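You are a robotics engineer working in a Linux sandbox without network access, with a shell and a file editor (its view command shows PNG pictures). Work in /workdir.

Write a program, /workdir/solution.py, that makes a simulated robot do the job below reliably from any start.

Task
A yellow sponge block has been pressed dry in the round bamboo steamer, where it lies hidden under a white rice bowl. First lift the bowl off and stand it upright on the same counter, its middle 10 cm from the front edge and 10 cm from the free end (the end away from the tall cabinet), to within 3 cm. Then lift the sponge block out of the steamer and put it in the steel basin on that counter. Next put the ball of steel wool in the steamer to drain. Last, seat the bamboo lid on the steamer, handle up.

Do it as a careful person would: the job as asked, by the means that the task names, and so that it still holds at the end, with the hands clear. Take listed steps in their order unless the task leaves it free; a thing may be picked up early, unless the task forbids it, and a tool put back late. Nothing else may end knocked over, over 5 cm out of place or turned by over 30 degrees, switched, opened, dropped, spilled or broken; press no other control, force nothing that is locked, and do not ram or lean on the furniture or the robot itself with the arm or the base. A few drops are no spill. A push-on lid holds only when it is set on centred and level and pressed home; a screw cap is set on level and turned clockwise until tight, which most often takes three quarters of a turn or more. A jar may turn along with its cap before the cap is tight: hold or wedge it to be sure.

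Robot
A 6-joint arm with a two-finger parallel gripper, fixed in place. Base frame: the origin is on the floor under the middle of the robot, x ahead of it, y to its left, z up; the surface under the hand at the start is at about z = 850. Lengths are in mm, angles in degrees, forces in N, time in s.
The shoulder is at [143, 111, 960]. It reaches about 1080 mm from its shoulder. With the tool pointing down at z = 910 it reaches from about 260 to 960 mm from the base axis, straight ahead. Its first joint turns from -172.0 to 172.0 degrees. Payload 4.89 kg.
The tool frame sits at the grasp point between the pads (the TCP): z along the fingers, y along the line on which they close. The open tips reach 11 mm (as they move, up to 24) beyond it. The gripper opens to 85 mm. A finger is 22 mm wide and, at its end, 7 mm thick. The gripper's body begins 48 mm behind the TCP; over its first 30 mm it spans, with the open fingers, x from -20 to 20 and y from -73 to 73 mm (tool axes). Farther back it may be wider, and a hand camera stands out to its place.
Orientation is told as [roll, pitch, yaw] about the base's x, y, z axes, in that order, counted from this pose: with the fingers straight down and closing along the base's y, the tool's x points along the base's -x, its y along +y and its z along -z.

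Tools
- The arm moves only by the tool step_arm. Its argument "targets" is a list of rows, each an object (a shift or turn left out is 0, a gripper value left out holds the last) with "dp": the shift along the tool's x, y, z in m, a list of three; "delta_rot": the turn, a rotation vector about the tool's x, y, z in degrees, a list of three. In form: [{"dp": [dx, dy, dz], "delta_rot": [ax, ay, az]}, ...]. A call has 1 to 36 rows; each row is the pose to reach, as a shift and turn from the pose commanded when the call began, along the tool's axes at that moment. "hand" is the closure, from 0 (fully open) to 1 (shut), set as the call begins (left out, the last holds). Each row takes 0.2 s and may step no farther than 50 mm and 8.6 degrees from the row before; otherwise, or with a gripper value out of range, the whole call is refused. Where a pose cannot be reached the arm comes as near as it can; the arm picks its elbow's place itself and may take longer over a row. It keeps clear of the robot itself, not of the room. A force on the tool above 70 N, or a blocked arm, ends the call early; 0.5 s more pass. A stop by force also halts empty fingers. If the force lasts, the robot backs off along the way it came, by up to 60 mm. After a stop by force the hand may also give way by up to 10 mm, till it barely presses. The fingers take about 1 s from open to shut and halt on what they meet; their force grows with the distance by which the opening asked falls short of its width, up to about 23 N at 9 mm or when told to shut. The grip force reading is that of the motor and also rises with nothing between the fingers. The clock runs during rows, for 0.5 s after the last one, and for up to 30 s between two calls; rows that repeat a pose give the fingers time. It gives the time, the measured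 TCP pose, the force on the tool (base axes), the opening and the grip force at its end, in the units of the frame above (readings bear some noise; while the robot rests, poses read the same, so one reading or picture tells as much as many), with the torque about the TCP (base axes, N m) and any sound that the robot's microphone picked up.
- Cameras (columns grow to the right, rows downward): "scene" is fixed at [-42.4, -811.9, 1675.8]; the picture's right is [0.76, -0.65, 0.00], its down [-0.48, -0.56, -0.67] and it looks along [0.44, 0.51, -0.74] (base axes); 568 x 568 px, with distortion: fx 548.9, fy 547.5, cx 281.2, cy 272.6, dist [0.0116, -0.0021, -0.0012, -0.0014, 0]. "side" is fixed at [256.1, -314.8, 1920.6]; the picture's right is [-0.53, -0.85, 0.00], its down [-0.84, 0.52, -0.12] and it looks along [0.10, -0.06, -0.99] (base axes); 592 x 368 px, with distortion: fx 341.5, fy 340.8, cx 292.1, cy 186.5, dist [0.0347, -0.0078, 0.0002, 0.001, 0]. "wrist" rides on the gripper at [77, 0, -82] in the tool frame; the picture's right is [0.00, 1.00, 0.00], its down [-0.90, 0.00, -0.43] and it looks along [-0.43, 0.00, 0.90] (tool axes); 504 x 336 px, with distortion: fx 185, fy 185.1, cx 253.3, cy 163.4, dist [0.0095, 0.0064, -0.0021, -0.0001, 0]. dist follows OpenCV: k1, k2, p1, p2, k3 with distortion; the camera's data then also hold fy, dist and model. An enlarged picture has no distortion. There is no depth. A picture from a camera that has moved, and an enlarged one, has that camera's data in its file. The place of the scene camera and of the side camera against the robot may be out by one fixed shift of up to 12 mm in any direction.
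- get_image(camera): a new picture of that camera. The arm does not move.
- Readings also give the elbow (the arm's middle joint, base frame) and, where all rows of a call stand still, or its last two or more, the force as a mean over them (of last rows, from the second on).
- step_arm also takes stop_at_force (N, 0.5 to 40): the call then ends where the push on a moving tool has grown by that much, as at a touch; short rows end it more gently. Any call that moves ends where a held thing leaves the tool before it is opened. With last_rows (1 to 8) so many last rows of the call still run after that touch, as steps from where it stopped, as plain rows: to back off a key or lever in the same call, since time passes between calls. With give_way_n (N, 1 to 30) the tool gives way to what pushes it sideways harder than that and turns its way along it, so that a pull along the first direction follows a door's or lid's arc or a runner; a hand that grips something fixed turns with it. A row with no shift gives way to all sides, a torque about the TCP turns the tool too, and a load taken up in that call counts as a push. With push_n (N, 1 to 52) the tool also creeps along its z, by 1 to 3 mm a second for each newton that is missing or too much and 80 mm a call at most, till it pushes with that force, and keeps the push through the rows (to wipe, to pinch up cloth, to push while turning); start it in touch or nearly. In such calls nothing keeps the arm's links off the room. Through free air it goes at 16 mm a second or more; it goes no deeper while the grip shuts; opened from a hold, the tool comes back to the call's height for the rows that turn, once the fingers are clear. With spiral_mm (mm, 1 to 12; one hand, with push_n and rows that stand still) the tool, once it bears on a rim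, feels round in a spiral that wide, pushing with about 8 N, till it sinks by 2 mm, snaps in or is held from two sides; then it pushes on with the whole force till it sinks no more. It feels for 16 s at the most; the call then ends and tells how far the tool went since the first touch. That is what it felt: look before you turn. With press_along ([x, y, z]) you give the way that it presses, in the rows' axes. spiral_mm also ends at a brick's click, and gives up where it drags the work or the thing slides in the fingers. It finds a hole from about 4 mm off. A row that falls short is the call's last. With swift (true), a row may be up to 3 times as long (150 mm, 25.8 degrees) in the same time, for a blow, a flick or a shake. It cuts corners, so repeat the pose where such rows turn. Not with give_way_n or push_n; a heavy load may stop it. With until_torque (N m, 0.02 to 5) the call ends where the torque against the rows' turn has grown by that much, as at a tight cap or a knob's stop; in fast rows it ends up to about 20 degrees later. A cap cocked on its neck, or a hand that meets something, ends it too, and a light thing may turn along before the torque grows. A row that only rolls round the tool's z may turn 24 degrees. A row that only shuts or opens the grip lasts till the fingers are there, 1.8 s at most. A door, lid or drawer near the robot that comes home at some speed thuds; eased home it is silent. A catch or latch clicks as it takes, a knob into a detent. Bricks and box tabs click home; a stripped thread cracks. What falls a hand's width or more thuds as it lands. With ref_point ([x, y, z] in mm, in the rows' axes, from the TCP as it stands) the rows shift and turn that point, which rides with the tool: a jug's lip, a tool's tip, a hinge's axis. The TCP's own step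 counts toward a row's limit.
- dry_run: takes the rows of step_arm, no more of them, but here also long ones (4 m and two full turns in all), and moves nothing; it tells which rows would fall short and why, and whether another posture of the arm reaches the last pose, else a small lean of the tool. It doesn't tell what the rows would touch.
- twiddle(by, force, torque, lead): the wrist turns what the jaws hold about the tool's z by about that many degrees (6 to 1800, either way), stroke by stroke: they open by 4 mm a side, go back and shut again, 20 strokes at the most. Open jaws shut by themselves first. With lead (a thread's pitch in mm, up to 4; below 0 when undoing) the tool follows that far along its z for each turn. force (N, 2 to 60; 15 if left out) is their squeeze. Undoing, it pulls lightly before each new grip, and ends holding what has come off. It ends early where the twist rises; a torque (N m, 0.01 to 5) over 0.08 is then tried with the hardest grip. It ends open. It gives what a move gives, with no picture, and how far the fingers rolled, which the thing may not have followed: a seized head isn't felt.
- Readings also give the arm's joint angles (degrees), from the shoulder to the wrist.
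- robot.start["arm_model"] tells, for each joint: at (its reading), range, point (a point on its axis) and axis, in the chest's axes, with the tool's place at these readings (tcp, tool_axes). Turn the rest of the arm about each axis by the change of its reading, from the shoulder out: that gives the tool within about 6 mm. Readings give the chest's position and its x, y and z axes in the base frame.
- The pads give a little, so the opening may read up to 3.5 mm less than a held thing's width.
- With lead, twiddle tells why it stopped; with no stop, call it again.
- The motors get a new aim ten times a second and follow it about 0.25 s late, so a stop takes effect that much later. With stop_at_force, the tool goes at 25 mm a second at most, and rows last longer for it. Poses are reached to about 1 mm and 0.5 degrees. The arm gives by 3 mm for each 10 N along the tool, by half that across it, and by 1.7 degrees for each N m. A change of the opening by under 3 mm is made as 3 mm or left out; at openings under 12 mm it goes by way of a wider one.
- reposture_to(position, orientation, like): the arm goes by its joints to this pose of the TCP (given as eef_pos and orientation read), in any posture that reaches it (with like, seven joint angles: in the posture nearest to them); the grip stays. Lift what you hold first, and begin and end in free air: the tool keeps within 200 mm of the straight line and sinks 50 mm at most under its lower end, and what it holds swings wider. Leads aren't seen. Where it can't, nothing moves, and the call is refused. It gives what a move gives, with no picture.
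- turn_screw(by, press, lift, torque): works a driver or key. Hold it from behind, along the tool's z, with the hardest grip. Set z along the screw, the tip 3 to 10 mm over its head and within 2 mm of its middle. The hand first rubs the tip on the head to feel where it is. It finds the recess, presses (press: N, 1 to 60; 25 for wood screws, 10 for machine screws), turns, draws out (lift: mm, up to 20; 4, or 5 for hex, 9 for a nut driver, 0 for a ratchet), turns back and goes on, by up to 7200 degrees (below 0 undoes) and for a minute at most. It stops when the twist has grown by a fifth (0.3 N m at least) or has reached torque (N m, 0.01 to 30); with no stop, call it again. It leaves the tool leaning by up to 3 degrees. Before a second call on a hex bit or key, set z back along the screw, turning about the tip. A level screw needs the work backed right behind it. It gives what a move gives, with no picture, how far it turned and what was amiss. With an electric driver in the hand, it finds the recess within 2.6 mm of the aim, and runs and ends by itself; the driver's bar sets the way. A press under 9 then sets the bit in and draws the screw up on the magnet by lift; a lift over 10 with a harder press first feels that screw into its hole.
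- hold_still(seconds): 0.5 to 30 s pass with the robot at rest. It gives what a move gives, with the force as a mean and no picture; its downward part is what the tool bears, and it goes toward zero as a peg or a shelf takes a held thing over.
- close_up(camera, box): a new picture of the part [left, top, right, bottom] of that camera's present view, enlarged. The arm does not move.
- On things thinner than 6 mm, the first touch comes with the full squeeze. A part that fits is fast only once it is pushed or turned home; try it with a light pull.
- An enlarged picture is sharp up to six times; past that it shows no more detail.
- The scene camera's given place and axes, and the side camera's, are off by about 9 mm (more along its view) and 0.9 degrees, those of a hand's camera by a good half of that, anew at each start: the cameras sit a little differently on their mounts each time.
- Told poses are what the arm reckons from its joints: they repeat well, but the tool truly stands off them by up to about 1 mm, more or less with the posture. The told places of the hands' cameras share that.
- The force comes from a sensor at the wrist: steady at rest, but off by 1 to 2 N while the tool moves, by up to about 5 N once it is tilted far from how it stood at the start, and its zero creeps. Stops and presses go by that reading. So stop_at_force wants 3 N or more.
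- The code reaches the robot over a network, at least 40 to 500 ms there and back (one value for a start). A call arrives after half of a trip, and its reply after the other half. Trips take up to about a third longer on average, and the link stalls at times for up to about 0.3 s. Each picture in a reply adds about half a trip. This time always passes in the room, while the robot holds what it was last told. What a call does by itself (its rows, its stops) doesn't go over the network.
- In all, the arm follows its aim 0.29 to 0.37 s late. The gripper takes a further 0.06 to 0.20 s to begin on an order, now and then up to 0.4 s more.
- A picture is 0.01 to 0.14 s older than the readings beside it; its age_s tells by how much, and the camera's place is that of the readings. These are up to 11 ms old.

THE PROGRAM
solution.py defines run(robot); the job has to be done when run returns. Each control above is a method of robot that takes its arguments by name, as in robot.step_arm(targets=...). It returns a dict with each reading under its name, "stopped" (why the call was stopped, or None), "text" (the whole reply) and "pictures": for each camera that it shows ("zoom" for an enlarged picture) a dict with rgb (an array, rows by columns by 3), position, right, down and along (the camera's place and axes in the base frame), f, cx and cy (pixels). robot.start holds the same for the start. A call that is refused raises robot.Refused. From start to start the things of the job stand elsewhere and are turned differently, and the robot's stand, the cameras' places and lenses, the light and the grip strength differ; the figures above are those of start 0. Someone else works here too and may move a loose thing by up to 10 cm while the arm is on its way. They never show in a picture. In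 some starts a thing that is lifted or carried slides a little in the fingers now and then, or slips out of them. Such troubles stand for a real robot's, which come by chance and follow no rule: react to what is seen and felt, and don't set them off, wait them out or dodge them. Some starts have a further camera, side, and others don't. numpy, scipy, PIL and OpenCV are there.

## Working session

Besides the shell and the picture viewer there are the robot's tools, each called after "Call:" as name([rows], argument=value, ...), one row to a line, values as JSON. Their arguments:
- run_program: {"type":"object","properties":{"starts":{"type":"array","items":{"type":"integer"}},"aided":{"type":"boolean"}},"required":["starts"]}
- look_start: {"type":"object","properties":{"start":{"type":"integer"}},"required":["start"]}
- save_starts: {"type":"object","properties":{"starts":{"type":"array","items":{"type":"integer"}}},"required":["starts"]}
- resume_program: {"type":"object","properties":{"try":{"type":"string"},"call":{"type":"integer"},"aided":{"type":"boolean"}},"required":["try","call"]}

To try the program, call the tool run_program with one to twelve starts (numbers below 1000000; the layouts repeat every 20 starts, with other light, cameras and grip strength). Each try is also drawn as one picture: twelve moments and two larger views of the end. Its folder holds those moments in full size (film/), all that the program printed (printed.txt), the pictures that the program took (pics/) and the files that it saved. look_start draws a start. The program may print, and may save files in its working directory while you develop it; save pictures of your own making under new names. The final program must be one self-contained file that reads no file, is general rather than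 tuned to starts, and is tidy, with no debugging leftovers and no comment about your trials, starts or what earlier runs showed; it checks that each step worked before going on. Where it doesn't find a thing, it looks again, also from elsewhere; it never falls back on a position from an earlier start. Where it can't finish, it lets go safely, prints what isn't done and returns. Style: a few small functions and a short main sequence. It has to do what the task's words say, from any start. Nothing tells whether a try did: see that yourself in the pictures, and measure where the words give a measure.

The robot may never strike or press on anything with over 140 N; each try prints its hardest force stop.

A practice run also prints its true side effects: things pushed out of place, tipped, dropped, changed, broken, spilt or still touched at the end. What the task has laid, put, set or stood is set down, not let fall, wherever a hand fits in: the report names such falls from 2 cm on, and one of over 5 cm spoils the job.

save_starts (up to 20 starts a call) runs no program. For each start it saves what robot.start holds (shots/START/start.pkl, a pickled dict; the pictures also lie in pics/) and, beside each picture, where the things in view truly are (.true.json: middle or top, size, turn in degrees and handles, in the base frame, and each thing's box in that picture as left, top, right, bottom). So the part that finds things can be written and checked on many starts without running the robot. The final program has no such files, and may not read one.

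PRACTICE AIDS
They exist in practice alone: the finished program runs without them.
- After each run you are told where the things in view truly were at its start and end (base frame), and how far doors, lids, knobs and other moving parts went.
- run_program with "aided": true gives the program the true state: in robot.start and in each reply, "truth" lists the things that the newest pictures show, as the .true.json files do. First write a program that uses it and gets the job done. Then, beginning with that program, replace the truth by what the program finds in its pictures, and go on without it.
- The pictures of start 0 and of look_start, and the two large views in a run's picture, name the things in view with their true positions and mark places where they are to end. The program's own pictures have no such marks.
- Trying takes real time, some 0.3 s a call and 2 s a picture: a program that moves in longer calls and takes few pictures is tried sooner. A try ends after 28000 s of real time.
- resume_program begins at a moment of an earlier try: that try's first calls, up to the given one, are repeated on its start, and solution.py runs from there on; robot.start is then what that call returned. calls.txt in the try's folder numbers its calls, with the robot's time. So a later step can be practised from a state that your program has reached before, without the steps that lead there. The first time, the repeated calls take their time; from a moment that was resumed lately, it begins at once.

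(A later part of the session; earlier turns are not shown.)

```bash
cd /workdir && cut -c1-190 runs/008_start2/log.txt | sed -n '14,200p'
```

```text
14 PIC 6 wrist search
    sight lid 380 (array([ 606.6, -565.5,  877.7]), np.float64(0.0), 138) err [-0.4  0.5] true [607.0, -566.0, 876.0] tilt 0 yaw 135.0
    sight basin 380 (array([ 327. , -612.3,  903. ]), np.float64(0.0), 0) err [-3.   1.7] true [330.0, -614.0, 877.0] tilt 0 yaw 41.0
15 t33 step 10  [386.6, -340.4, 1070.3] [0.1, 0.0, -45.2] F [-0.6, 0.1, -0.2] [-0.01, -0.08, 0.01] w 85.1 0.0 j7 -17.5  
16 PIC 7 wrist stand_bowl/close_in/locate
    sight bowl 130 (array([ 380.2, -339.6,  949.9]), np.float64(0.0), 0) err [-0.8  0.4] true [381.0, -340.0, 924.0] tilt 0 yaw 135.0
    grasp bowl [ 395.1 -395.2  947.9] lean 21 yaw 15 clear 11
17 t37 step 13 {'hand': 0.53} [387.1, -340.1, 1069.9] [20.8, 0.2, 15.1] F [-0.3, -0.5, 1.2] [0.01, -0.06, -0.01] w 40.0 0.1 j7 -80.2  
18 t39 step 5  [401.1, -419.4, 1012.8] [20.9, 0.2, 15.0] F [-0.6, 0.2, 0.8] [-0.06, -0.07, -0.01] w 40.0 0.1 j7 -82.1  
19 PIC 8 wrist stand_bowl/close_in
    sight bowl 120 (array([ 379.8, -339.9,  949.7]), np.float64(0.0), 0) err [-1.2  0.1] true [381.0, -340.0, 924.0] tilt 0 yaw 135.0
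20 t46 step 25 {'stop_at_force': 4} [394.8, -395.4, 948.7] [20.8, 0.2, 15.0] F [-0.3, -0.6, 0.6] [0.05, -0.05, 0.0] w 40.0 0.1 j7 -81.7  
21 t48 step 4 {'hand': 1.0} [394.9, -395.5, 948.6] [20.7, 0.1, 15.0] F [0.0, -0.9, 1.3] [0.01, -0.07, -0.03] w 4.5 41.1 j7 -81.7  
22 t50 step 5  [394.7, -396.1, 1000.3] [21.1, 0.3, 15.0] F [-0.3, -0.3, -0.7] [-0.06, -0.06, -0.01] w 4.5 40.5 j7 -81.7  
23 t55 step 16  [143.6, -519.6, 999.0] [21.0, -0.2, -45.0] F [-0.7, 0.2, 0.2] [-0.12, 0.04, -0.02] w 4.5 41.0 j7 -58.1  
24 PIC 9 wrist stand_bowl/in_hand/in_hand
    in_hand bowl  [ 0.7 54.7 18.8] tilt 1.3 err [-1.   0.8] true [185.0, -479.0, 975.0] tilt 1 yaw 76.0
25 t57 step 3  [143.3, -521.9, 1000.0] [21.0, -0.2, -44.9] F [-0.6, 0.1, 1.0] [-0.13, 0.09, -0.01] w 4.5 40.4 j7 -58.1  
26 PIC 10 wrist stand_bowl/in_hand/in_hand
    in_hand bowl  [ 0.7 54.7 19.3] tilt 1.4 err [-0.3  0.7] true [184.0, -481.0, 976.0] tilt 1 yaw 76.0
27 t59 step 3  [143.4, -521.0, 1000.1] [21.3, 0.0, -45.4] F [-0.5, 0.3, 0.9] [-0.16, 0.08, -0.01] w 4.5 41.1 j7 -57.6  
28 t66 step 36 {'stop_at_force': 4} [143.6, -522.1, 900.0] [21.3, 0.1, -45.4] F [-0.9, -0.5, 1.8] [-0.02, 0.0, 0.02] w 4.5 40.2 j7 -57.6 stopped in row 31: the force on the tool changed b 
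29 t69 step 4 {'hand': 0.53} [143.7, -522.1, 900.0] [21.1, 0.5, -45.4] F [-0.7, -0.2, 2.1] [-0.03, 0.0, 0.02] w 40.0 0.0 j7 -57.2  
30 t71 step 6  [126.1, -540.1, 965.5] [21.1, 0.5, -45.4] F [-0.7, -0.5, 1.6] [0.02, -0.03, 0.0] w 40.0 0.0 j7 -58.6  
31 t73 step 5  [126.0, -539.7, 1070.3] [21.0, 0.5, -45.4] F [-0.8, -0.3, 1.8] [-0.02, -0.03, 0.0] w 40.0 0.1 j7 -58.6  
32 t75 step 5  [184.0, -479.4, 1070.1] [0.0, -0.1, -45.1] F [-0.3, 0.1, -0.2] [-0.02, -0.04, -0.01] w 40.0 0.0 j7 -46.2  
33 PIC 11 wrist stand_bowl/locate
    sight bowl 130 (array([ 184.4, -480.6,  902.1]), np.float64(0.0), 0) err [-0.6  0.4] true [185.0, -481.0, 877.0] tilt 0 yaw 76.0
34 t79 step 10  [386.7, -340.0, 1070.0] [0.0, -0.1, -45.1] F [-0.2, -0.4, 0.1] [0.06, -0.03, -0.01] w 40.0 0.0 j7 -17.7  
35 PIC 12 wrist lay_in/close_in/locate
    sight sponge 130 (array([ 379.5, -339.9,  867.5]), np.float64(0.0), 135) err [-1.5  0.1] true [381.0, -340.0, 882.0] tilt None yaw None
    grasp sponge [ 379.5 -339.9  891.5] lean 0 yaw -45 clear 11
36 t81 step 3 {'hand': 0.06} [386.6, -340.0, 1070.0] [0.1, -0.1, -45.1] F [-1.0, -0.6, 0.3] [0.09, -0.15, -0.01] w 80.1 0.1 j7 -17.7  
37 t83 step 5  [378.8, -340.1, 962.0] [-0.2, 0.1, -44.5] F [-0.2, -0.3, 0.4] [0.06, -0.03, 0.0] w 80.1 0.0 j7 -18.9  
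38 PIC 13 wrist lay_in/close_in
    sight sponge 120 (array([ 380.2, -339.6,  867.5]), np.float64(0.0), 135) err [-0.8  0.4] true [381.0, -340.0, 882.0] tilt None yaw None
39 t90 step 25 {'stop_at_force': 4} [380.6, -339.8, 891.0] [-0.2, 0.1, -44.5] F [-0.1, -0.6, 0.6] [0.09, -0.02, 0.01] w 80.1 0.1 j7 -18.7  
40 t92 step 4 {'hand': 0.51} [380.9, -340.3, 893.0] [-0.2, 0.0, -44.5] F [-0.5, 0.4, 4.9] [-0.02, -0.05, -0.01] w 44.0 9.1 j7 -18.7  
41 t95 step 8  [380.6, -339.9, 988.3] [-0.2, 0.1, -44.5] F [-0.7, 0.0, -0.7] [-0.01, -0.11, -0.03] w 43.7 6.8 j7 -18.7  
42 t99 step 15  [325.8, -612.1, 988.9] [-0.1, 0.1, -45.0] F [-0.6, -0.4, -0.1] [0.06, -0.06, -0.02] w 43.7 6.5 j7 -33.0  
43 PIC 14 wrist lay_in
    sight basin 130 (array([ 327. , -612.3,  903. ]), np.float64(0.0), 0) err [-3.   1.7] true [330.0, -614.0, 877.0] tilt 0 yaw 41.0
44 t108 step 36 {'stop_at_force': 4} [327.6, -612.2, 883.2] [-0.1, 0.1, -45.0] F [-0.5, -0.1, 2.8] [0.0, -0.07, 0.0] w 43.7 7.0 j7 -32.9  
45 t110 step 4 {'hand': 0.06} [327.6, -612.5, 882.2] [0.2, -0.3, -45.0] F [-0.3, -0.4, 0.6] [0.06, -0.04, 0.0] w 80.9 0.0 j7 -33.0  
46 t112 step 6  [327.4, -611.8, 951.9] [0.2, -0.3, -45.0] F [-0.7, -0.2, -0.1] [0.03, -0.11, -0.01] w 80.9 0.1 j7 -33.0  
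47 t114 step 5  [328.2, -612.6, 1070.5] [0.2, -0.3, -45.0] F [-0.4, -0.6, 0.0] [0.08, -0.05, -0.02] w 80.9 0.1 j7 -33.0  
48 t116 step 3  [326.8, -612.5, 1070.4] [-0.1, 0.1, -45.0] F [-0.3, -0.1, 0.0] [0.02, -0.03, -0.01] w 80.9 0.2 j7 -32.9  
49 PIC 15 wrist lay_in/locate
    sight sponge 130 (array([ 329. , -614.3,  857. ]), np.float64(0.0), 135) err [-1.  -0.3] true [330.0, -614.0, 871.0] tilt None yaw None
50 t118 step 3  [327.0, -612.4, 1068.9] [-0.1, 0.1, -45.0] F [-0.5, -0.2, 0.0] [0.04, -0.05, -0.02] w 80.9 0.1 j7 -32.9  
51 PIC 16 wrist lay_in/locate
    sight basin 130 (array([ 327. , -612.3,  903. ]), np.float64(0.0), 0) err [-3.   1.7] true [330.0, -614.0, 877.0] tilt 0 yaw 41.0
52 t121 step 3  [326.8, -612.1, 1070.3] [-0.1, 0.1, -45.0] F [-0.6, -0.2, 0.0] [0.04, -0.08, -0.01] w 80.9 0.1 j7 -32.9  
53 t123 step 8  [396.7, -551.2, 1230.6] [0.2, 0.2, -45.6] F [-0.7, -0.5, 0.4] [0.06, -0.11, -0.02] w 80.9 0.0 j7 -25.0  
54 PIC 17 wrist lay_in/close_in/locate/search
    sight wool 380 (array([ 420.8, -740.7,  850. ]), np.float64(0.0), 0) err [-3.2 -1.7] true [424.0, -739.0, 865.0] tilt None yaw None
55 t127 step 10  [422.0, -741.5, 1070.2] [0.1, -0.1, -45.0] F [-1.1, 0.1, 0.1] [-0.01, -0.15, 0.0] w 80.9 0.1 j7 -28.3  
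56 PIC 18 wrist lay_in/close_in/locate
    sight wool 130 (array([ 423.7, -740. ,  850. ]), np.float64(0.0), 0) err [-0.3 -1. ] true [424.0, -739.0, 865.0] tilt None yaw None
    grasp wool [ 423.7 -740.   876. ] lean 0 yaw -45 clear 36
57 t129 step 3 {'hand': 0.0} [422.1, -741.4, 1070.3] [0.1, -0.1, -45.0] F [-1.2, -0.3, 0.1] [0.03, -0.17, 0.0] w 85.1 0.1 j7 -28.3  
58 t131 step 6  [422.5, -740.0, 946.0] [-0.1, -0.1, -45.0] F [-0.5, 0.1, 0.7] [0.0, -0.06, 0.0] w 85.1 0.2 j7 -28.2  
59 PIC 19 wrist lay_in/close_in
    sight wool 120 (array([ 423.7, -741.2,  850. ]), np.float64(0.0), 0) err [-0.3 -2.2] true [424.0, -739.0, 865.0] tilt None yaw None
60 t138 step 25 {'stop_at_force': 4} [423.4, -740.8, 875.9] [-0.1, -0.1, -45.0] F [-0.4, 0.2, 0.7] [-0.03, -0.06, 0.0] w 85.1 0.1 j7 -28.2  
61 t141 step 4 {'hand': 0.61} [423.8, -741.0, 876.4] [-0.2, -0.1, -45.0] F [-1.0, -0.4, 1.1] [0.03, -0.13, -0.01] w 34.4 5.4 j7 -28.1  
62 t143 step 9  [423.9, -741.6, 984.8] [-0.2, -0.1, -45.0] F [0.0, -0.2, -0.4] [0.03, 0.01, -0.02] w 34.4 5.7 j7 -28.2  
63 t149 step 22  [386.7, -340.8, 985.2] [-0.1, 0.3, -45.0] F [-0.3, -0.6, 0.1] [0.07, -0.05, 0.01] w 34.4 4.8 j7 -17.6  
64 PIC 20 wrist lay_in
    sight steamer 130 (array([ 380.8, -340. ,  919.9]), np.float64(0.0), 0) err [-0.2 -0. ] true [381.0, -340.0, 886.0] tilt 0 yaw 135.0
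65 t157 step 31 {'stop_at_force': 4} [380.6, -339.7, 897.2] [-0.1, 0.3, -45.0] F [-0.1, 0.2, -0.1] [-0.03, -0.03, 0.01] w 34.4 5.3 j7 -18.2  
66 t159 step 4 {'hand': 0.0} [380.6, -339.7, 897.3] [-0.1, 0.3, -45.0] F [-0.3, 0.0, -0.2] [0.0, -0.04, 0.01] w 84.8 0.0 j7 -18.2  
67 t162 step 6  [381.2, -339.7, 967.0] [-0.1, 0.3, -45.0] F [-0.5, -0.4, -0.6] [0.05, -0.07, -0.01] w 84.8 0.1 j7 -18.1  
68 t164 step 5  [380.6, -339.7, 1070.1] [-0.1, 0.3, -45.0] F [0.1, -1.0, -0.1] [0.15, 0.02, -0.02] w 84.8 0.0 j7 -18.2  
69 t165 step 3  [380.5, -339.7, 1070.0] [0.2, -0.1, -45.0] F [0.3, -0.3, 0.0] [0.05, 0.05, -0.01] w 84.8 0.0 j7 -18.4  
70 PIC 21 wrist lay_in/locate
    sight wool 130 (array([ 380.8, -340.1,  869.9]), np.float64(0.0), 0) err [ 0.8 -1.1] true [380.0, -339.0, 881.0] tilt None yaw None
71 t167 step 3  [381.2, -340.8, 1069.9] [0.2, -0.1, -45.0] F [-0.7, 0.2, 0.1] [-0.02, -0.09, -0.01] w 84.8 0.2 j7 -18.4  
72 PIC 22 wrist lay_in/locate
    sight steamer 130 (array([ 380.3, -339.9,  919. ]), np.float64(0.0), 0) err [-0.7  0.1] true [381.0, -340.0, 886.0] tilt 0 yaw 135.0
73 t170 step 3  [380.4, -339.6, 1069.9] [-0.5, 0.1, -45.0] F [-0.7, -0.3, -0.3] [0.04, -0.08, -0.01] w 84.8 0.0 j7 -18.0  
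74 PIC 23 wrist seat_lid/locate
    sight steamer 130 (array([ 380.3, -339.7,  919. ]), np.float64(0.0), 0) err [-0.7  0.3] true [381.0, -340.0, 886.0] tilt 0 yaw 135.0
75 t174 step 12  [606.7, -565.7, 1070.6] [0.1, 0.2, -45.0] F [-0.8, -0.6, -0.1] [0.06, -0.12, -0.01] w 84.8 0.0 j7 -10.8  
76 PIC 24 wrist seat_lid/close_in/locate
    sight lid 130 (array([ 606.8, -566.1,  878.4]), np.float64(0.0), 136) err [-0.2 -0.1] true [607.0, -566.0, 876.0] tilt 0 yaw 135.0
    grasp lid [ 606.8 -566.1  914.4] lean 0 yaw -44 clear 75
77 t176 step 3 {'hand': 0.55} [606.5, -565.8, 1070.7] [0.4, -0.3, -44.4] F [-0.3, -0.5, 0.0] [0.07, -0.04, -0.01] w 37.5 0.0 j7 -11.6  
78 t178 step 4  [606.1, -566.6, 984.2] [-0.3, -0.1, -43.9] F [-0.1, 0.0, -0.4] [-0.01, -0.02, 0.0] w 37.5 0.1 j7 -11.8  
79 PIC 25 wrist seat_lid/close_in
    sight lid 120 (array([ 606.9, -566.1,  879.2]), np.float64(0.0), 136) err [-0.1 -0.1] true [607.0, -566.0, 876.0] tilt 0 yaw 135.0
80 t185 step 25 {'stop_at_force': 4} [606.9, -565.8, 914.8] [-0.3, -0.1, -43.9] F [-0.5, -0.1, 0.4] [0.01, -0.09, 0.0] w 37.5 0.0 j7 -11.8  
81 t187 step 4 {'hand': 1.0} [606.9, -565.8, 914.8] [-0.3, -0.1, -43.9] F [-0.3, 0.2, 0.5] [-0.05, -0.03, 0.04] w 7.6 43.8 j7 -11.8  
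82 t190 step 8  [606.6, -565.8, 1011.1] [-0.3, -0.1, -43.9] F [-0.7, 0.2, -1.8] [-0.03, -0.1, -0.03] w 8.1 43.7 j7 -11.8  
83 t194 step 18  [379.8, -340.7, 1014.0] [-0.3, -0.1, -43.9] F [-0.3, -0.8, -1.4] [0.11, -0.04, -0.01] w 8.1 43.8 j7 -19.4  
84 PIC 26 wrist seat_lid/in_hand/in_hand
    in_hand lid  [-0.   0.1 34.3] tilt 0.4 err [-0.2  0.2] true [380.0, -341.0, 974.0] tilt 0 yaw 136.0
85 t197 step 3  [380.1, -339.1, 1011.7] [-0.3, -0.1, -43.9] F [-0.4, 0.0, -1.3] [0.0, -0.06, -0.01] w 8.1 44.1 j7 -19.3  
86 PIC 27 wrist seat_lid/in_hand/in_hand
    in_hand lid  [-0.3 -0.3 34.3] tilt 0.3 err [0.  0.3] true [380.0, -340.0, 972.0] tilt 0 yaw 136.0
87 t199 step 5 {'stop_at_force': 4} [379.8, -339.4, 991.4] [-0.3, -0.1, -43.9] F [-1.2, 0.2, -0.9] [-0.04, -0.17, 0.01] w 8.1 43.5 j7 -19.3  
88 t201 step 3 {'stop_at_force': 4} [381.2, -339.2, 987.1] [-0.3, -0.1, -43.9] F [-0.8, -0.1, -0.6] [0.0, -0.11, 0.0] w 8.1 44.0 j7 -19.2  
89 t203 step 6 {'stop_at_force': 4} [380.0, -338.3, 978.2] [-0.2, -0.1, -43.9] F [0.4, 0.5, 1.8] [0.18, 0.15, -0.01] w 8.1 43.2 j7 -19.2 stopped in row 5: the force on the tool changed by 
90 t205 step 4 {'hand': 0.55} [380.1, -338.4, 978.2] [-0.3, -0.1, -43.9] F [-0.1, -0.1, 0.8] [0.01, -0.01, 0.0] w 38.1 0.1 j7 -19.2  
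91 t208 step 6  [380.2, -338.4, 1048.2] [-0.3, -0.1, -43.9] F [-0.6, 0.1, -0.1] [-0.02, -0.08, -0.02] w 38.1 0.1 j7 -19.2  
92 t209 step 3  [380.9, -339.5, 1070.3] [0.1, 0.1, -44.9] F [-0.4, 0.0, -0.8] [-0.01, -0.04, -0.02] w 38.1 0.1 j7 -18.5  
93 PIC 28 wrist seat_lid/locate
    sight lid 130 (array([ 379.6, -338.6,  942.5]), np.float64(0.0), 138) err [-1.4  0.4] true [381.0, -339.0, 939.0] tilt 0 yaw 136.0
PRINT All four steps are done.
```

View /workdir/runs/008_start2/film.png

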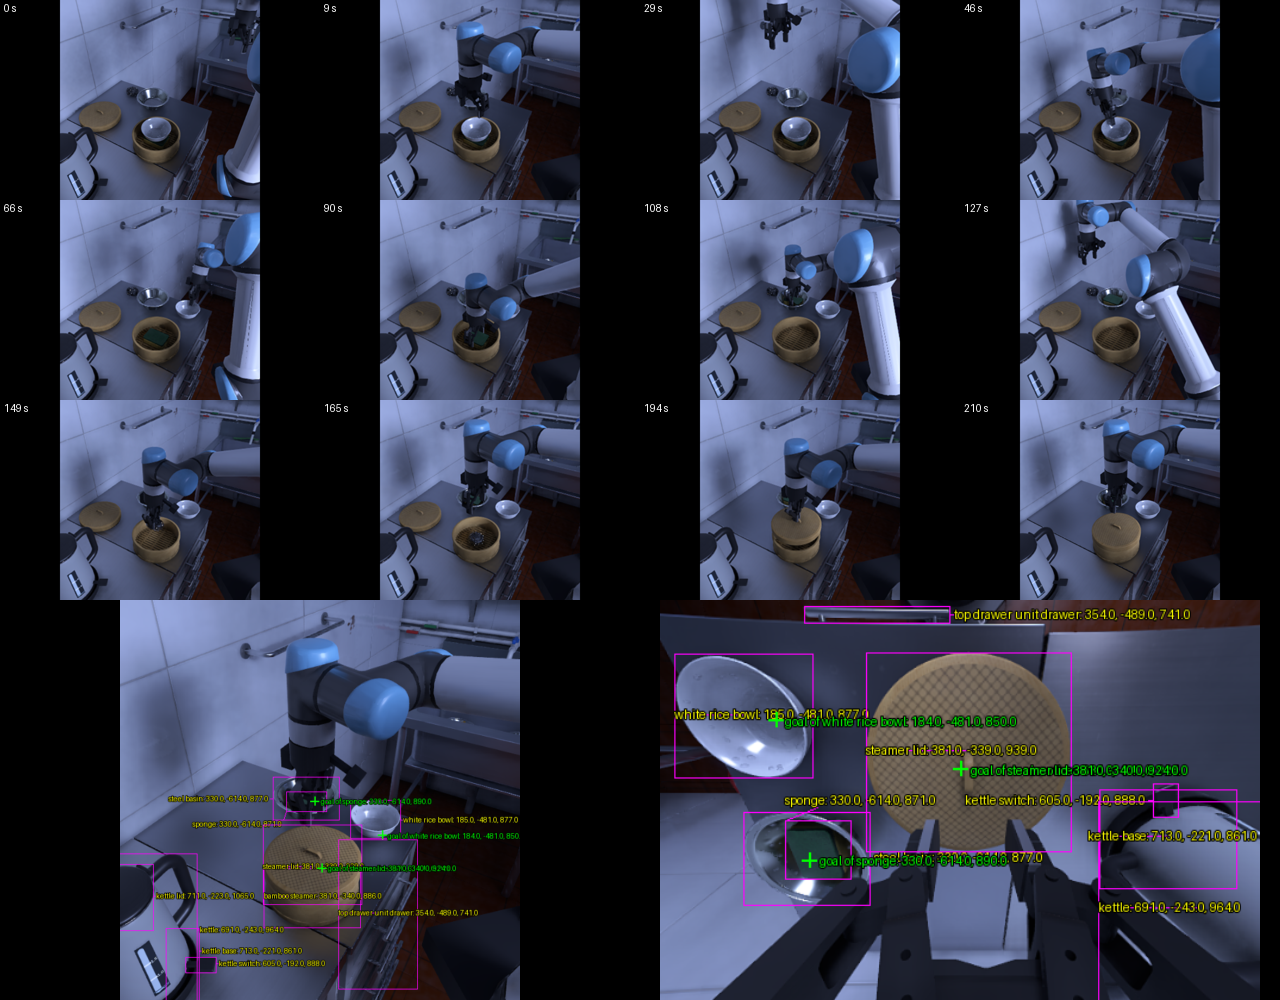

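Call:
run_program(starts=[4,5,6,7,8,9,10,11,12,13,14,19], aided=true)

```text
start 4: the program ran to its end; ended at 195 s after 94 calls; force stops 0; side effects: none; picture: runs/009_start4/film.png
truly, at the start (base frame, mm): white rice bowl middle [370.0, -351.0, 924.0], turned 135.0 degrees; top of the drawer unit top [441.0, -507.0, 850.0], turned 135.0 degrees; sponge middle [370.0, -351.0, 882.0]; steel basin middle [406.0, -622.0, 877.0], turned -137.0 degrees; steel scourer middle [554.0, -745.0, 865.0]; bamboo steamer middle [370.0, -351.0, 886.0], turned 135.0 degrees; steamer lid middle [617.0, -521.0, 876.0], turned -130.0 degrees
truly, at the end (base frame, mm): white rice bowl middle [222.0, -449.0, 877.0], turned 50.0 degrees; top of the drawer unit top [441.0, -507.0, 850.0], turned 135.0 degrees; sponge middle [406.0, -622.0, 872.0]; steel basin middle [406.0, -622.0, 877.0], turned -137.0 degrees; steel scourer middle [362.0, -346.0, 881.0]; bamboo steamer middle [370.0, -351.0, 886.0], turned 135.0 degrees; steamer lid middle [371.0, -351.0, 939.0], turned -130.0 degrees; top drawer unit drawer middle [390.0, -453.0, 741.0], slid to 0.0 (shut 0.0, open 495.0); kettle switch middle [641.0, -156.0, 888.0], turned to 0.0 degrees (shut 0.0, open 14.0); kettle lid middle [746.0, -188.0, 1065.0], turned to -0.0 degrees (shut 0.0, open 82.0); kettle middle [726.0, -208.0, 964.0], turned -135.0 degrees
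truly, parts that move: top drawer unit drawer slides from 0 (shut) to 495 (open) mm: 0 at the start, 0 to 0 on the way, 0 at the end; kettle switch turns from 0 (shut) to 14 (open) degrees: 0 at the start, 0 to 0 on the way, 0 at the end; kettle lid turns from 0 (shut) to 82 (open) degrees: -0 at the start, -0 to -0 on the way, -0 at the end; second drawer unit drawer slides from 0 (shut) to 495 (open) mm: 0 at the start, 0 to 0 on the way, 0 at the end; third drawer unit drawer slides from 0 (shut) to 495 (open) mm: 0 at the start, 0 to 0 on the way, 0 at the end
All four steps are done.

start 5: the program ran to its end; ended at 196 s after 109 calls; force stops 0; side effects: none; picture: runs/009_start5/film.png
truly, at the start (base frame, mm): white rice bowl middle [390.0, -319.0, 924.0], turned 135.0 degrees; top of the drawer unit top [405.0, -472.0, 850.0], turned 135.0 degrees; sponge middle [390.0, -319.0, 882.0]; steel basin middle [365.0, -597.0, 877.0], turned 57.0 degrees; steel scourer middle [520.0, -704.0, 865.0]; bamboo steamer middle [390.0, -319.0, 886.0], turned 135.0 degrees; steamer lid middle [596.0, -499.0, 876.0], turned 138.0 degrees; top drawer unit drawer middle [354.0, -418.0, 741.0], slid to 0.0 (shut 0.0, open 495.0)
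truly, at the end (base frame, mm): white rice bowl middle [187.0, -411.0, 877.0], turned 136.0 degrees; top of the drawer unit top [405.0, -472.0, 850.0], turned 135.0 degrees; sponge middle [364.0, -597.0, 870.0]; steel basin middle [365.0, -597.0, 877.0], turned 57.0 degrees; steel scourer middle [374.0, -314.0, 881.0]; bamboo steamer middle [386.0, -324.0, 886.0], turned 135.0 degrees; steamer lid middle [385.0, -324.0, 939.0], turned 138.0 degrees; top drawer unit drawer middle [354.0, -418.0, 741.0], slid to 0.0 (shut 0.0, open 495.0); kettle switch middle [605.0, -121.0, 888.0], turned to 0.0 degrees (shut 0.0, open 14.0); kettle lid middle [711.0, -153.0, 1065.0], turned to -0.0 degrees (shut 0.0, open 82.0); kettle middle [691.0, -172.0, 964.0], turned -135.0 degrees; kettle base middle [713.0, -150.0, 861.0], turned -135.0 degrees
truly, parts that move: top drawer unit drawer slides from 0 (shut) to 495 (open) mm: 0 at the start, 0 to 0 on the way, 0 at the end; kettle lid turns from 0 (shut) to 82 (open) degrees: -0 at the start, -0 to -0 on the way, -0 at the end; kettle switch turns from 0 (shut) to 14 (open) degrees: 0 at the start, 0 to 0 on the way, 0 at the end; second drawer unit drawer slides from 0 (shut) to 495 (open) mm: 0 at the start, 0 to 0 on the way, 0 at the end; third drawer unit drawer slides from 0 (shut) to 495 (open) mm: 0 at the start, 0 to 0 on the way, 0 at the end
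Trouble with the lid: the fingers are empty.
All four steps are done.

start 6: the program ran to its end; ended at 176 s after 97 calls; force stops 0; side effects: none; picture: runs/009_start6/film.png
truly, at the start (base frame, mm): white rice bowl middle [426.0, -355.0, 924.0], turned 135.0 degrees; top of the drawer unit top [441.0, -507.0, 850.0], turned 135.0 degrees; sponge middle [426.0, -355.0, 882.0]; steel basin middle [387.0, -662.0, 877.0], turned 48.0 degrees; steel scourer middle [566.0, -714.0, 865.0]; bamboo steamer middle [426.0, -355.0, 886.0], turned 135.0 degrees; steamer lid middle [652.0, -581.0, 876.0], turned 135.0 degrees
truly, at the end (base frame, mm): white rice bowl middle [221.0, -448.0, 877.0], turned 121.0 degrees; top of the drawer unit top [441.0, -507.0, 850.0], turned 135.0 degrees; sponge middle [388.0, -661.0, 871.0]; steel basin middle [387.0, -662.0, 877.0], turned 48.0 degrees; steel scourer middle [422.0, -349.0, 881.0]; bamboo steamer middle [426.0, -355.0, 886.0], turned 135.0 degrees; steamer lid middle [425.0, -355.0, 939.0], turned 136.0 degrees; kettle switch middle [641.0, -156.0, 888.0], turned to 0.0 degrees (shut 0.0, open 14.0); top drawer unit drawer middle [390.0, -453.0, 741.0], slid to 0.0 (shut 0.0, open 495.0); kettle lid middle [746.0, -188.0, 1065.0], turned to -0.0 degrees (shut 0.0, open 82.0); kettle middle [726.0, -208.0, 964.0], turned -135.0 degrees; kettle base middle [748.0, -185.0, 861.0], turned -135.0 degrees
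truly, parts that move: kettle lid turns from 0 (shut) to 82 (open) degrees: -0 at the start, -0 to -0 on the way, -0 at the end; kettle switch turns from 0 (shut) to 14 (open) degrees: 0 at the start, 0 to 0 on the way, 0 at the end; top drawer unit drawer slides from 0 (shut) to 495 (open) mm: 0 at the start, 0 to 0 on the way, 0 at the end; second drawer unit drawer slides from 0 (shut) to 495 (open) mm: 0 at the start, 0 to 0 on the way, 0 at the end; third drawer unit drawer slides from 0 (shut) to 495 (open) mm: 0 at the start, 0 to 0 on the way, 0 at the end
All four steps are done.

start 7: the program ran to its end; ended at 205 s after 93 calls; force stops 0; side effects: none; picture: runs/009_start7/film.png
truly, at the start (base frame, mm): white rice bowl middle [424.0, -368.0, 924.0], turned 135.0 degrees; top of the drawer unit top [441.0, -578.0, 850.0], turned 135.0 degrees; sponge middle [424.0, -368.0, 882.0]; steel basin middle [407.0, -687.0, 877.0], turned 42.0 degrees; steel scourer middle [482.0, -851.0, 865.0]; bamboo steamer middle [424.0, -368.0, 886.0], turned 135.0 degrees; steamer lid middle [650.0, -595.0, 876.0], turned 135.0 degrees
truly, at the end (base frame, mm): white rice bowl middle [221.0, -515.0, 877.0], turned -180.0 degrees; top of the drawer unit top [441.0, -578.0, 850.0], turned 135.0 degrees; sponge middle [407.0, -687.0, 871.0]; steel basin middle [407.0, -687.0, 877.0], turned 42.0 degrees; steel scourer middle [416.0, -356.0, 881.0]; bamboo steamer middle [428.0, -365.0, 886.0], turned 135.0 degrees; steamer lid middle [428.0, -366.0, 939.0], turned 136.0 degrees; kettle switch middle [641.0, -227.0, 888.0], turned to 0.0 degrees (shut 0.0, open 14.0); kettle lid middle [746.0, -259.0, 1065.0], turned to -0.0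 degrees (shut 0.0, open 82.0); kettle middle [726.0, -278.0, 964.0], turned -135.0 degrees; top drawer unit drawer middle [390.0, -524.0, 741.0], slid to 0.0 (shut 0.0, open 495.0); kettle base middle [748.0, -256.0, 861.0], turned -135.0 degrees
truly, parts that move: kettle lid turns from 0 (shut) to 82 (open) degrees: -0 at the start, -0 to -0 on the way, -0 at the end; kettle switch turns from 0 (shut) to 14 (open) degrees: 0 at the start, 0 to 0 on the way, 0 at the end; top drawer unit drawer slides from 0 (shut) to 495 (open) mm: 0 at the start, 0 to 0 on the way, 0 at the end; second drawer unit drawer slides from 0 (shut) to 495 (open) mm: 0 at the start, 0 to 0 on the way, 0 at the end
All four steps are done.

start 8: the program ran to its end; ended at 202 s after 94 calls; force stops 0; side effects: none; picture: runs/009_start8/film.png
truly, at the start (base frame, mm): white rice bowl middle [411.0, -310.0, 924.0], turned 135.0 degrees; top of the drawer unit top [441.0, -507.0, 850.0], turned 135.0 degrees; sponge middle [411.0, -310.0, 882.0]; steel basin middle [401.0, -629.0, 877.0], turned -72.0 degrees; steel scourer middle [598.0, -733.0, 865.0]; bamboo steamer middle [411.0, -310.0, 886.0], turned 135.0 degrees; steamer lid middle [606.0, -476.0, 876.0], turned 132.0 degrees; kettle lid middle [746.0, -188.0, 1065.0], turned to -0.0 degrees (shut 0.0, open 82.0); kettle switch middle [641.0, -156.0, 888.0], turned to 0.0 degrees (shut 0.0, open 14.0); kettle middle [726.0, -208.0, 964.0], turned -135.0 degrees; kettle base middle [748.0, -185.0, 861.0], turned -135.0 degrees
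truly, at the end (base frame, mm): white rice bowl middle [219.0, -447.0, 877.0], turned 141.0 degrees; top of the drawer unit top [441.0, -507.0, 850.0], turned 135.0 degrees; sponge middle [401.0, -628.0, 871.0]; steel basin middle [401.0, -629.0, 877.0], turned -72.0 degrees; steel scourer middle [397.0, -309.0, 881.0]; bamboo steamer middle [407.0, -316.0, 886.0], turned 135.0 degrees; steamer lid middle [406.0, -316.0, 939.0], turned 134.0 degrees; kettle switch middle [641.0, -156.0, 888.0], turned to 0.0 degrees (shut 0.0, open 14.0); top drawer unit drawer middle [390.0, -453.0, 741.0], slid to 0.0 (shut 0.0, open 495.0); kettle lid middle [746.0, -188.0, 1065.0], turned to -0.0 degrees (shut 0.0, open 82.0); kettle middle [726.0, -208.0, 964.0], turned -135.0 degrees; kettle base middle [748.0, -185.0, 861.0], turned -135.0 degrees
truly, parts that move: kettle lid turns from 0 (shut) to 82 (open) degrees: -0 at the start, -0 to -0 on the way, -0 at the end; kettle switch turns from 0 (shut) to 14 (open) degrees: 0 at the start, 0 to 0 on the way, 0 at the end; top drawer unit drawer slides from 0 (shut) to 495 (open) mm: 0 at the start, 0 to 0 on the way, 0 at the end; second drawer unit drawer slides from 0 (shut) to 495 (open) mm: 0 at the start, 0 to 0 on the way, 0 at the end; third drawer unit drawer slides from 0 (shut) to 495 (open) mm: 0 at the start, 0 to 0 on the way, 0 at the end
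All four steps are done.

start 9: the program ran to its end; ended at 172 s after 94 calls; force stops 0; side effects: none; picture: runs/009_start9/film.png
truly, at the start (base frame, mm): white rice bowl middle [300.0, -351.0, 924.0], turned 135.0 degrees; top of the drawer unit top [370.0, -507.0, 850.0], turned 135.0 degrees; sponge middle [300.0, -351.0, 882.0]; steel basin middle [279.0, -598.0, 877.0], turned 135.0 degrees; steel scourer middle [437.0, -704.0, 865.0]; bamboo steamer middle [300.0, -351.0, 886.0], turned 135.0 degrees; steamer lid middle [573.0, -554.0, 876.0], turned 123.0 degrees; kettle lid middle [675.0, -188.0, 1065.0], turned to -0.0 degrees (shut 0.0, open 82.0); kettle middle [655.0, -208.0, 964.0], turned -135.0 degrees; kettle switch middle [570.0, -156.0, 888.0], turned to 0.0 degrees (shut 0.0, open 14.0); kettle base middle [677.0, -185.0, 861.0], turned -135.0 degrees; kettle base plug middle [805.0, -494.0, 1100.0], turned -135.0 degrees; kettle base cord middle [783.0, -422.0, 906.0]
truly, at the end (base frame, mm): white rice bowl middle [151.0, -443.0, 877.0], turned -165.0 degrees; top of the drawer unit top [370.0, -507.0, 850.0], turned 135.0 degrees; sponge middle [278.0, -598.0, 871.0]; steel basin middle [278.0, -598.0, 877.0], turned 135.0 degrees; steel scourer middle [298.0, -352.0, 881.0]; bamboo steamer middle [300.0, -351.0, 886.0], turned 135.0 degrees; steamer lid middle [300.0, -350.0, 939.0], turned 122.0 degrees; top drawer unit drawer middle [319.0, -453.0, 741.0], slid to 0.0 (shut 0.0, open 495.0); kettle switch middle [570.0, -156.0, 888.0], turned to 0.0 degrees (shut 0.0, open 14.0); kettle lid middle [675.0, -188.0, 1065.0], turned to -0.0 degrees (shut 0.0, open 82.0); kettle middle [655.0, -208.0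, 964.0], turned -135.0 degrees
truly, parts that move: kettle lid turns from 0 (shut) to 82 (open) degrees: -0 at the start, -0 to -0 on the way, -0 at the end; kettle switch turns from 0 (shut) to 14 (open) degrees: 0 at the start, 0 to 0 on the way, 0 at the end; top drawer unit drawer slides from 0 (shut) to 495 (open) mm: 0 at the start, 0 to 0 on the way, 0 at the end; second drawer unit drawer slides from 0 (shut) to 495 (open) mm: 0 at the start, 0 to 0 on the way, 0 at the end; third drawer unit drawer slides from 0 (shut) to 495 (open) mm: 0 at the start, 0 to 0 on the way, 0 at the end
All four steps are done.

start 10: the program ran to its end; ended at 197 s after 93 calls; force stops 0; side effects: none; picture: runs/009_start10/film.png
truly, at the start (base frame, mm): white rice bowl middle [420.0, -231.0, 924.0], turned 135.0 degrees; top of the drawer unit top [441.0, -436.0, 850.0], turned 135.0 degrees; sponge middle [420.0, -231.0, 882.0]; steel basin middle [324.0, -519.0, 877.0], turned -36.0 degrees; steel scourer middle [543.0, -640.0, 865.0]; bamboo steamer middle [420.0, -231.0, 886.0], turned 135.0 degrees; steamer lid middle [680.0, -477.0, 876.0], turned -133.0 degrees; kettle lid middle [746.0, -117.0, 1065.0], turned to -0.0 degrees (shut 0.0, open 82.0); kettle middle [726.0, -137.0, 964.0], turned -135.0 degrees; kettle switch middle [641.0, -86.0, 888.0], turned to 0.0 degrees (shut 0.0, open 14.0); kettle base middle [748.0, -115.0, 861.0], turned -135.0 degrees
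truly, at the end (base frame, mm): white rice bowl middle [222.0, -373.0, 877.0], turned 45.0 degrees; top of the drawer unit top [441.0, -436.0, 850.0], turned 135.0 degrees; sponge middle [324.0, -519.0, 870.0]; steel basin middle [324.0, -519.0, 877.0], turned -36.0 degrees; steel scourer middle [420.0, -230.0, 881.0]; bamboo steamer middle [420.0, -231.0, 886.0], turned 135.0 degrees; steamer lid middle [420.0, -230.0, 939.0], turned -132.0 degrees; kettle switch middle [641.0, -86.0, 888.0], turned to 0.0 degrees (shut 0.0, open 14.0); kettle lid middle [746.0, -117.0, 1065.0], turned to -0.0 degrees (shut 0.0, open 82.0); kettle middle [726.0, -137.0, 964.0], turned -135.0 degrees; top drawer unit drawer middle [390.0, -383.0, 741.0], slid to 0.0 (shut 0.0, open 495.0); kettle base middle [748.0, -115.0, 861.0], turned -135.0 degrees
truly, parts that move: kettle lid turns from 0 (shut) to 82 (open) degrees: -0 at the start, -0 to -0 on the way, -0 at the end; kettle switch turns from 0 (shut) to 14 (open) degrees: 0 at the start, 0 to 0 on the way, 0 at the end; top drawer unit drawer slides from 0 (shut) to 495 (open) mm: 0 at the start, 0 to 0 on the way, 0 at the end; second drawer unit drawer slides from 0 (shut) to 495 (open) mm: 0 at the start, 0 to 0 on the way, 0 at the end; third drawer unit drawer slides from 0 (shut) to 495 (open) mm: 0 at the start, 0 to 0 on the way, 0 at the end
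All four steps are done.

start 11: the program ran to its end; ended at 186 s after 94 calls; force stops 0; side effects: none; picture: runs/009_start11/film.png
truly, at the start (base frame, mm): white rice bowl middle [354.0, -296.0, 924.0], turned 135.0 degrees; top of the drawer unit top [370.0, -507.0, 850.0], turned 135.0 degrees; sponge middle [354.0, -296.0, 882.0]; steel basin middle [320.0, -565.0, 877.0], turned 40.0 degrees; steel scourer middle [414.0, -791.0, 865.0]; bamboo steamer middle [354.0, -296.0, 886.0], turned 135.0 degrees; steamer lid middle [581.0, -523.0, 876.0], turned 135.0 degrees; kettle lid middle [675.0, -188.0, 1065.0], turned to -0.0 degrees (shut 0.0, open 82.0); kettle middle [655.0, -208.0, 964.0], turned -135.0 degrees; kettle switch middle [570.0, -156.0, 888.0], turned to 0.0 degrees (shut 0.0, open 14.0); kettle base plug middle [805.0, -494.0, 1100.0], turned -135.0 degrees; kettle base middle [677.0, -185.0, 861.0], turned -135.0 degrees; kettle base cord middle [783.0, -422.0, 906.0]
truly, at the end (base frame, mm): white rice bowl middle [149.0, -444.0, 877.0], turned 135.0 degrees; top of the drawer unit top [370.0, -507.0, 850.0], turned 135.0 degrees; sponge middle [320.0, -565.0, 871.0]; steel basin middle [320.0, -565.0, 877.0], turned 40.0 degrees; steel scourer middle [349.0, -289.0, 881.0]; bamboo steamer middle [354.0, -296.0, 886.0], turned 135.0 degrees; steamer lid middle [354.0, -297.0, 939.0], turned 136.0 degrees; kettle switch middle [570.0, -156.0, 888.0], turned to 0.0 degrees (shut 0.0, open 14.0); kettle lid middle [675.0, -188.0, 1065.0], turned to -0.0 degrees (shut 0.0, open 82.0); kettle middle [655.0, -208.0, 964.0], turned -135.0 degrees; top drawer unit drawer middle [319.0, -453.0, 741.0],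 slid to 0.0 (shut 0.0, open 495.0); kettle base middle [677.0, -185.0, 861.0], turned -135.0 degrees
truly, parts that move: kettle lid turns from 0 (shut) to 82 (open) degrees: -0 at the start, -0 to -0 on the way, -0 at the end; kettle switch turns from 0 (shut) to 14 (open) degrees: 0 at the start, 0 to 0 on the way, 0 at the end; top drawer unit drawer slides from 0 (shut) to 495 (open) mm: 0 at the start, 0 to 0 on the way, 0 at the end; second drawer unit drawer slides from 0 (shut) to 495 (open) mm: 0 at the start, 0 to 0 on the way, 0 at the end; third drawer unit drawer slides from 0 (shut) to 495 (open) mm: 0 at the start, 0 to 0 on the way, 0 at the end
All four steps are done.

start 12: the program ran to its end; ended at 193 s after 94 calls; force stops 0; side effects: none; picture: runs/009_start12/film.png
truly, at the start (base frame, mm): white rice bowl middle [408.0, -267.0, 924.0], turned 135.0 degrees; top of the drawer unit top [476.0, -472.0, 850.0], turned 135.0 degrees; sponge middle [408.0, -267.0, 882.0]; steel basin middle [387.0, -514.0, 877.0], turned 135.0 degrees; steel scourer middle [516.0, -689.0, 865.0]; bamboo steamer middle [408.0, -267.0, 886.0], turned 135.0 degrees; steamer lid middle [663.0, -576.0, 876.0], turned 121.0 degrees; top drawer unit drawer middle [425.0, -418.0, 741.0], slid to 0.0 (shut 0.0, open 495.0)
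truly, at the end (base frame, mm): white rice bowl middle [260.0, -406.0, 877.0], turned 108.0 degrees; top of the drawer unit top [476.0, -472.0, 850.0], turned 135.0 degrees; sponge middle [386.0, -515.0, 871.0]; steel basin middle [387.0, -514.0, 877.0], turned 135.0 degrees; steel scourer middle [412.0, -269.0, 881.0]; bamboo steamer middle [408.0, -267.0, 886.0], turned 135.0 degrees; steamer lid middle [407.0, -267.0, 939.0], turned 122.0 degrees; kettle switch middle [676.0, -121.0, 888.0], turned to 0.0 degrees (shut 0.0, open 14.0); top drawer unit drawer middle [425.0, -418.0, 741.0], slid to 0.0 (shut 0.0, open 495.0); kettle lid middle [781.0, -153.0, 1065.0], turned to -0.0 degrees (shut 0.0, open 82.0); kettle middle [761.0, -172.0, 964.0], turned -135.0 degrees; kettle base middle [783.0, -150.0, 861.0], turned -135.0 degrees
truly, parts that move: top drawer unit drawer slides from 0 (shut) to 495 (open) mm: 0 at the start, 0 to 0 on the way, 0 at the end; kettle lid turns from 0 (shut) to 82 (open) degrees: -0 at the start, -0 to -0 on the way, -0 at the end; kettle switch turns from 0 (shut) to 14 (open) degrees: 0 at the start, 0 to 0 on the way, 0 at the end; second drawer unit drawer slides from 0 (shut) to 495 (open) mm: 0 at the start, 0 to 0 on the way, 0 at the end
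All four steps are done.

start 13: the program ran to its end; ended at 182 s after 96 calls; force stops 0; side effects: none; picture: runs/009_start13/film.png
truly, at the start (base frame, mm): white rice bowl middle [419.0, -302.0, 924.0], turned 135.0 degrees; top of the drawer unit top [441.0, -507.0, 850.0], turned 135.0 degrees; sponge middle [419.0, -302.0, 882.0]; steel basin middle [370.0, -576.0, 877.0], turned 122.0 degrees; steel scourer middle [471.0, -753.0, 865.0]; bamboo steamer middle [419.0, -302.0, 886.0], turned 135.0 degrees; steamer lid middle [646.0, -528.0, 876.0], turned 135.0 degrees
truly, at the end (base frame, mm): white rice bowl middle [215.0, -451.0, 877.0], turned -133.0 degrees; top of the drawer unit top [441.0, -507.0, 850.0], turned 135.0 degrees; sponge middle [371.0, -578.0, 870.0]; steel basin middle [371.0, -578.0, 877.0], turned 122.0 degrees; steel scourer middle [418.0, -302.0, 881.0]; bamboo steamer middle [419.0, -302.0, 886.0], turned 135.0 degrees; steamer lid middle [419.0, -302.0, 939.0], turned 136.0 degrees; kettle switch middle [641.0, -156.0, 888.0], turned to 0.0 degrees (shut 0.0, open 14.0); kettle lid middle [746.0, -188.0, 1065.0], turned to -0.0 degrees (shut 0.0, open 82.0); kettle middle [726.0, -208.0, 964.0], turned -135.0 degrees; top drawer unit drawer middle [390.0, -453.0, 741.0], slid to 0.0 (shut 0.0, open 495.0); kettle base middle [748.0, -185.0, 861.0], turned -135.0 degrees
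truly, parts that move: kettle lid turns from 0 (shut) to 82 (open) degrees: -0 at the start, -0 to -0 on the way, -0 at the end; kettle switch turns from 0 (shut) to 14 (open) degrees: 0 at the start, 0 to 0 on the way, 0 at the end; top drawer unit drawer slides from 0 (shut) to 495 (open) mm: 0 at the start, 0 to 0 on the way, 0 at the end; second drawer unit drawer slides from 0 (shut) to 495 (open) mm: 0 at the start, 0 to 0 on the way, 0 at the end
All four steps are done.

start 14: the program ran to its end; ended at 225 s after 93 calls; force stops 0; side effects: none; picture: runs/009_start14/film.png
truly, at the start (base frame, mm): white rice bowl middle [451.0, -380.0, 924.0], turned 135.0 degrees; top of the drawer unit top [476.0, -542.0, 850.0], turned 135.0 degrees; sponge middle [451.0, -380.0, 882.0]; steel basin middle [430.0, -628.0, 877.0], turned 135.0 degrees; steel scourer middle [606.0, -784.0, 865.0]; bamboo steamer middle [451.0, -380.0, 886.0], turned 135.0 degrees; steamer lid middle [713.0, -600.0, 876.0], turned 43.0 degrees
truly, at the end (base frame, mm): white rice bowl middle [256.0, -484.0, 877.0], turned 75.0 degrees; top of the drawer unit top [476.0, -542.0, 850.0], turned 135.0 degrees; sponge middle [429.0, -628.0, 872.0]; steel basin middle [430.0, -628.0, 877.0], turned 135.0 degrees; steel scourer middle [443.0, -375.0, 881.0]; bamboo steamer middle [451.0, -380.0, 886.0], turned 135.0 degrees; steamer lid middle [713.0, -599.0, 876.0], turned 42.0 degrees; kettle base plug middle [911.0, -529.0, 1100.0], turned -135.0 degrees; kettle base cord middle [889.0, -457.0, 906.0]; kettle middle [761.0, -243.0, 964.0], turned -135.0 degrees; kettle lid middle [781.0, -223.0, 1065.0], turned to -0.0 degrees (shut 0.0, open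 82.0); top drawer unit drawer middle [425.0, -489.0, 741.0], slid to 0.0 (shut 0.0, open 495.0); kettle base middle [783.0, -221.0, 861.0], turned -135.0 degrees; kettle switch middle [676.0, -192.0, 888.0], turned to 0.0 degrees (shut 0.0, open 14.0)
truly, parts that move: kettle lid turns from 0 (shut) to 82 (open) degrees: -0 at the start, -0 to -0 on the way, -0 at the end; kettle switch turns from 0 (shut) to 14 (open) degrees: 0 at the start, 0 to 0 on the way, 0 at the end; top drawer unit drawer slides from 0 (shut) to 495 (open) mm: 0 at the start, 0 to 0 on the way, 0 at the end; second drawer unit drawer slides from 0 (shut) to 495 (open) mm: 0 at the start, 0 to 0 on the way, 0 at the end; third drawer unit drawer slides from 0 (shut) to 495 (open) mm: 0 at the start, 0 to 0 on the way, 0 at the end
Trouble with the lid: the arm fell short.
Trouble with the lid: the arm fell short.
Stopped: the arm fell short. Not done: lid.

start 19: the program ran to its end; ended at 213 s after 109 calls; force stops 0; side effects: none; picture: runs/009_start19/film.png
truly, at the start (base frame, mm): white rice bowl middle [378.0, -378.0, 924.0], turned 135.0 degrees; top of the drawer unit top [441.0, -578.0, 850.0], turned 135.0 degrees; sponge middle [378.0, -378.0, 882.0]; steel basin middle [339.0, -660.0, 877.0], turned 68.0 degrees; steel scourer middle [689.0, -709.0, 865.0]; bamboo steamer middle [378.0, -378.0, 886.0], turned 135.0 degrees; steamer lid middle [553.0, -537.0, 876.0], turned -54.0 degrees
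truly, at the end (base frame, mm): white rice bowl middle [219.0, -518.0, 877.0], turned 123.0 degrees; top of the drawer unit top [441.0, -578.0, 850.0], turned 135.0 degrees; sponge middle [340.0, -660.0, 871.0]; steel basin middle [339.0, -660.0, 877.0], turned 68.0 degrees; steel scourer middle [369.0, -368.0, 881.0]; bamboo steamer middle [378.0, -378.0, 886.0], turned 135.0 degrees; steamer lid middle [377.0, -379.0, 939.0], turned -53.0 degrees; kettle switch middle [641.0, -227.0, 888.0], turned to 0.0 degrees (shut 0.0, open 14.0); top drawer unit drawer middle [390.0, -524.0, 741.0], slid to 0.0 (shut 0.0, open 495.0); kettle lid middle [746.0, -259.0, 1065.0], turned to -0.0 degrees (shut 0.0, open 82.0); kettle middle [726.0, -278.0, 964.0], turned -135.0 degrees; kettle base middle [748.0, -256.0, 861.0], turned -135.0 degrees
truly, parts that move: kettle switch turns from 0 (shut) to 14 (open) degrees: 0 at the start, 0 to 0 on the way, 0 at the end; kettle lid turns from 0 (shut) to 82 (open) degrees: -0 at the start, -0 to -0 on the way, -0 at the end; top drawer unit drawer slides from 0 (shut) to 495 (open) mm: 0 at the start, 0 to 0 on the way, 0 at the end; second drawer unit drawer slides from 0 (shut) to 495 (open) mm: 0 at the start, 0 to 0 on the way, 0 at the end; third drawer unit drawer slides from 0 (shut) to 495 (open) mm: 0 at the start, 0 to 0 on the way, 0 at the end
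Trouble with the lid: the fingers are empty.
All four steps are done.
```

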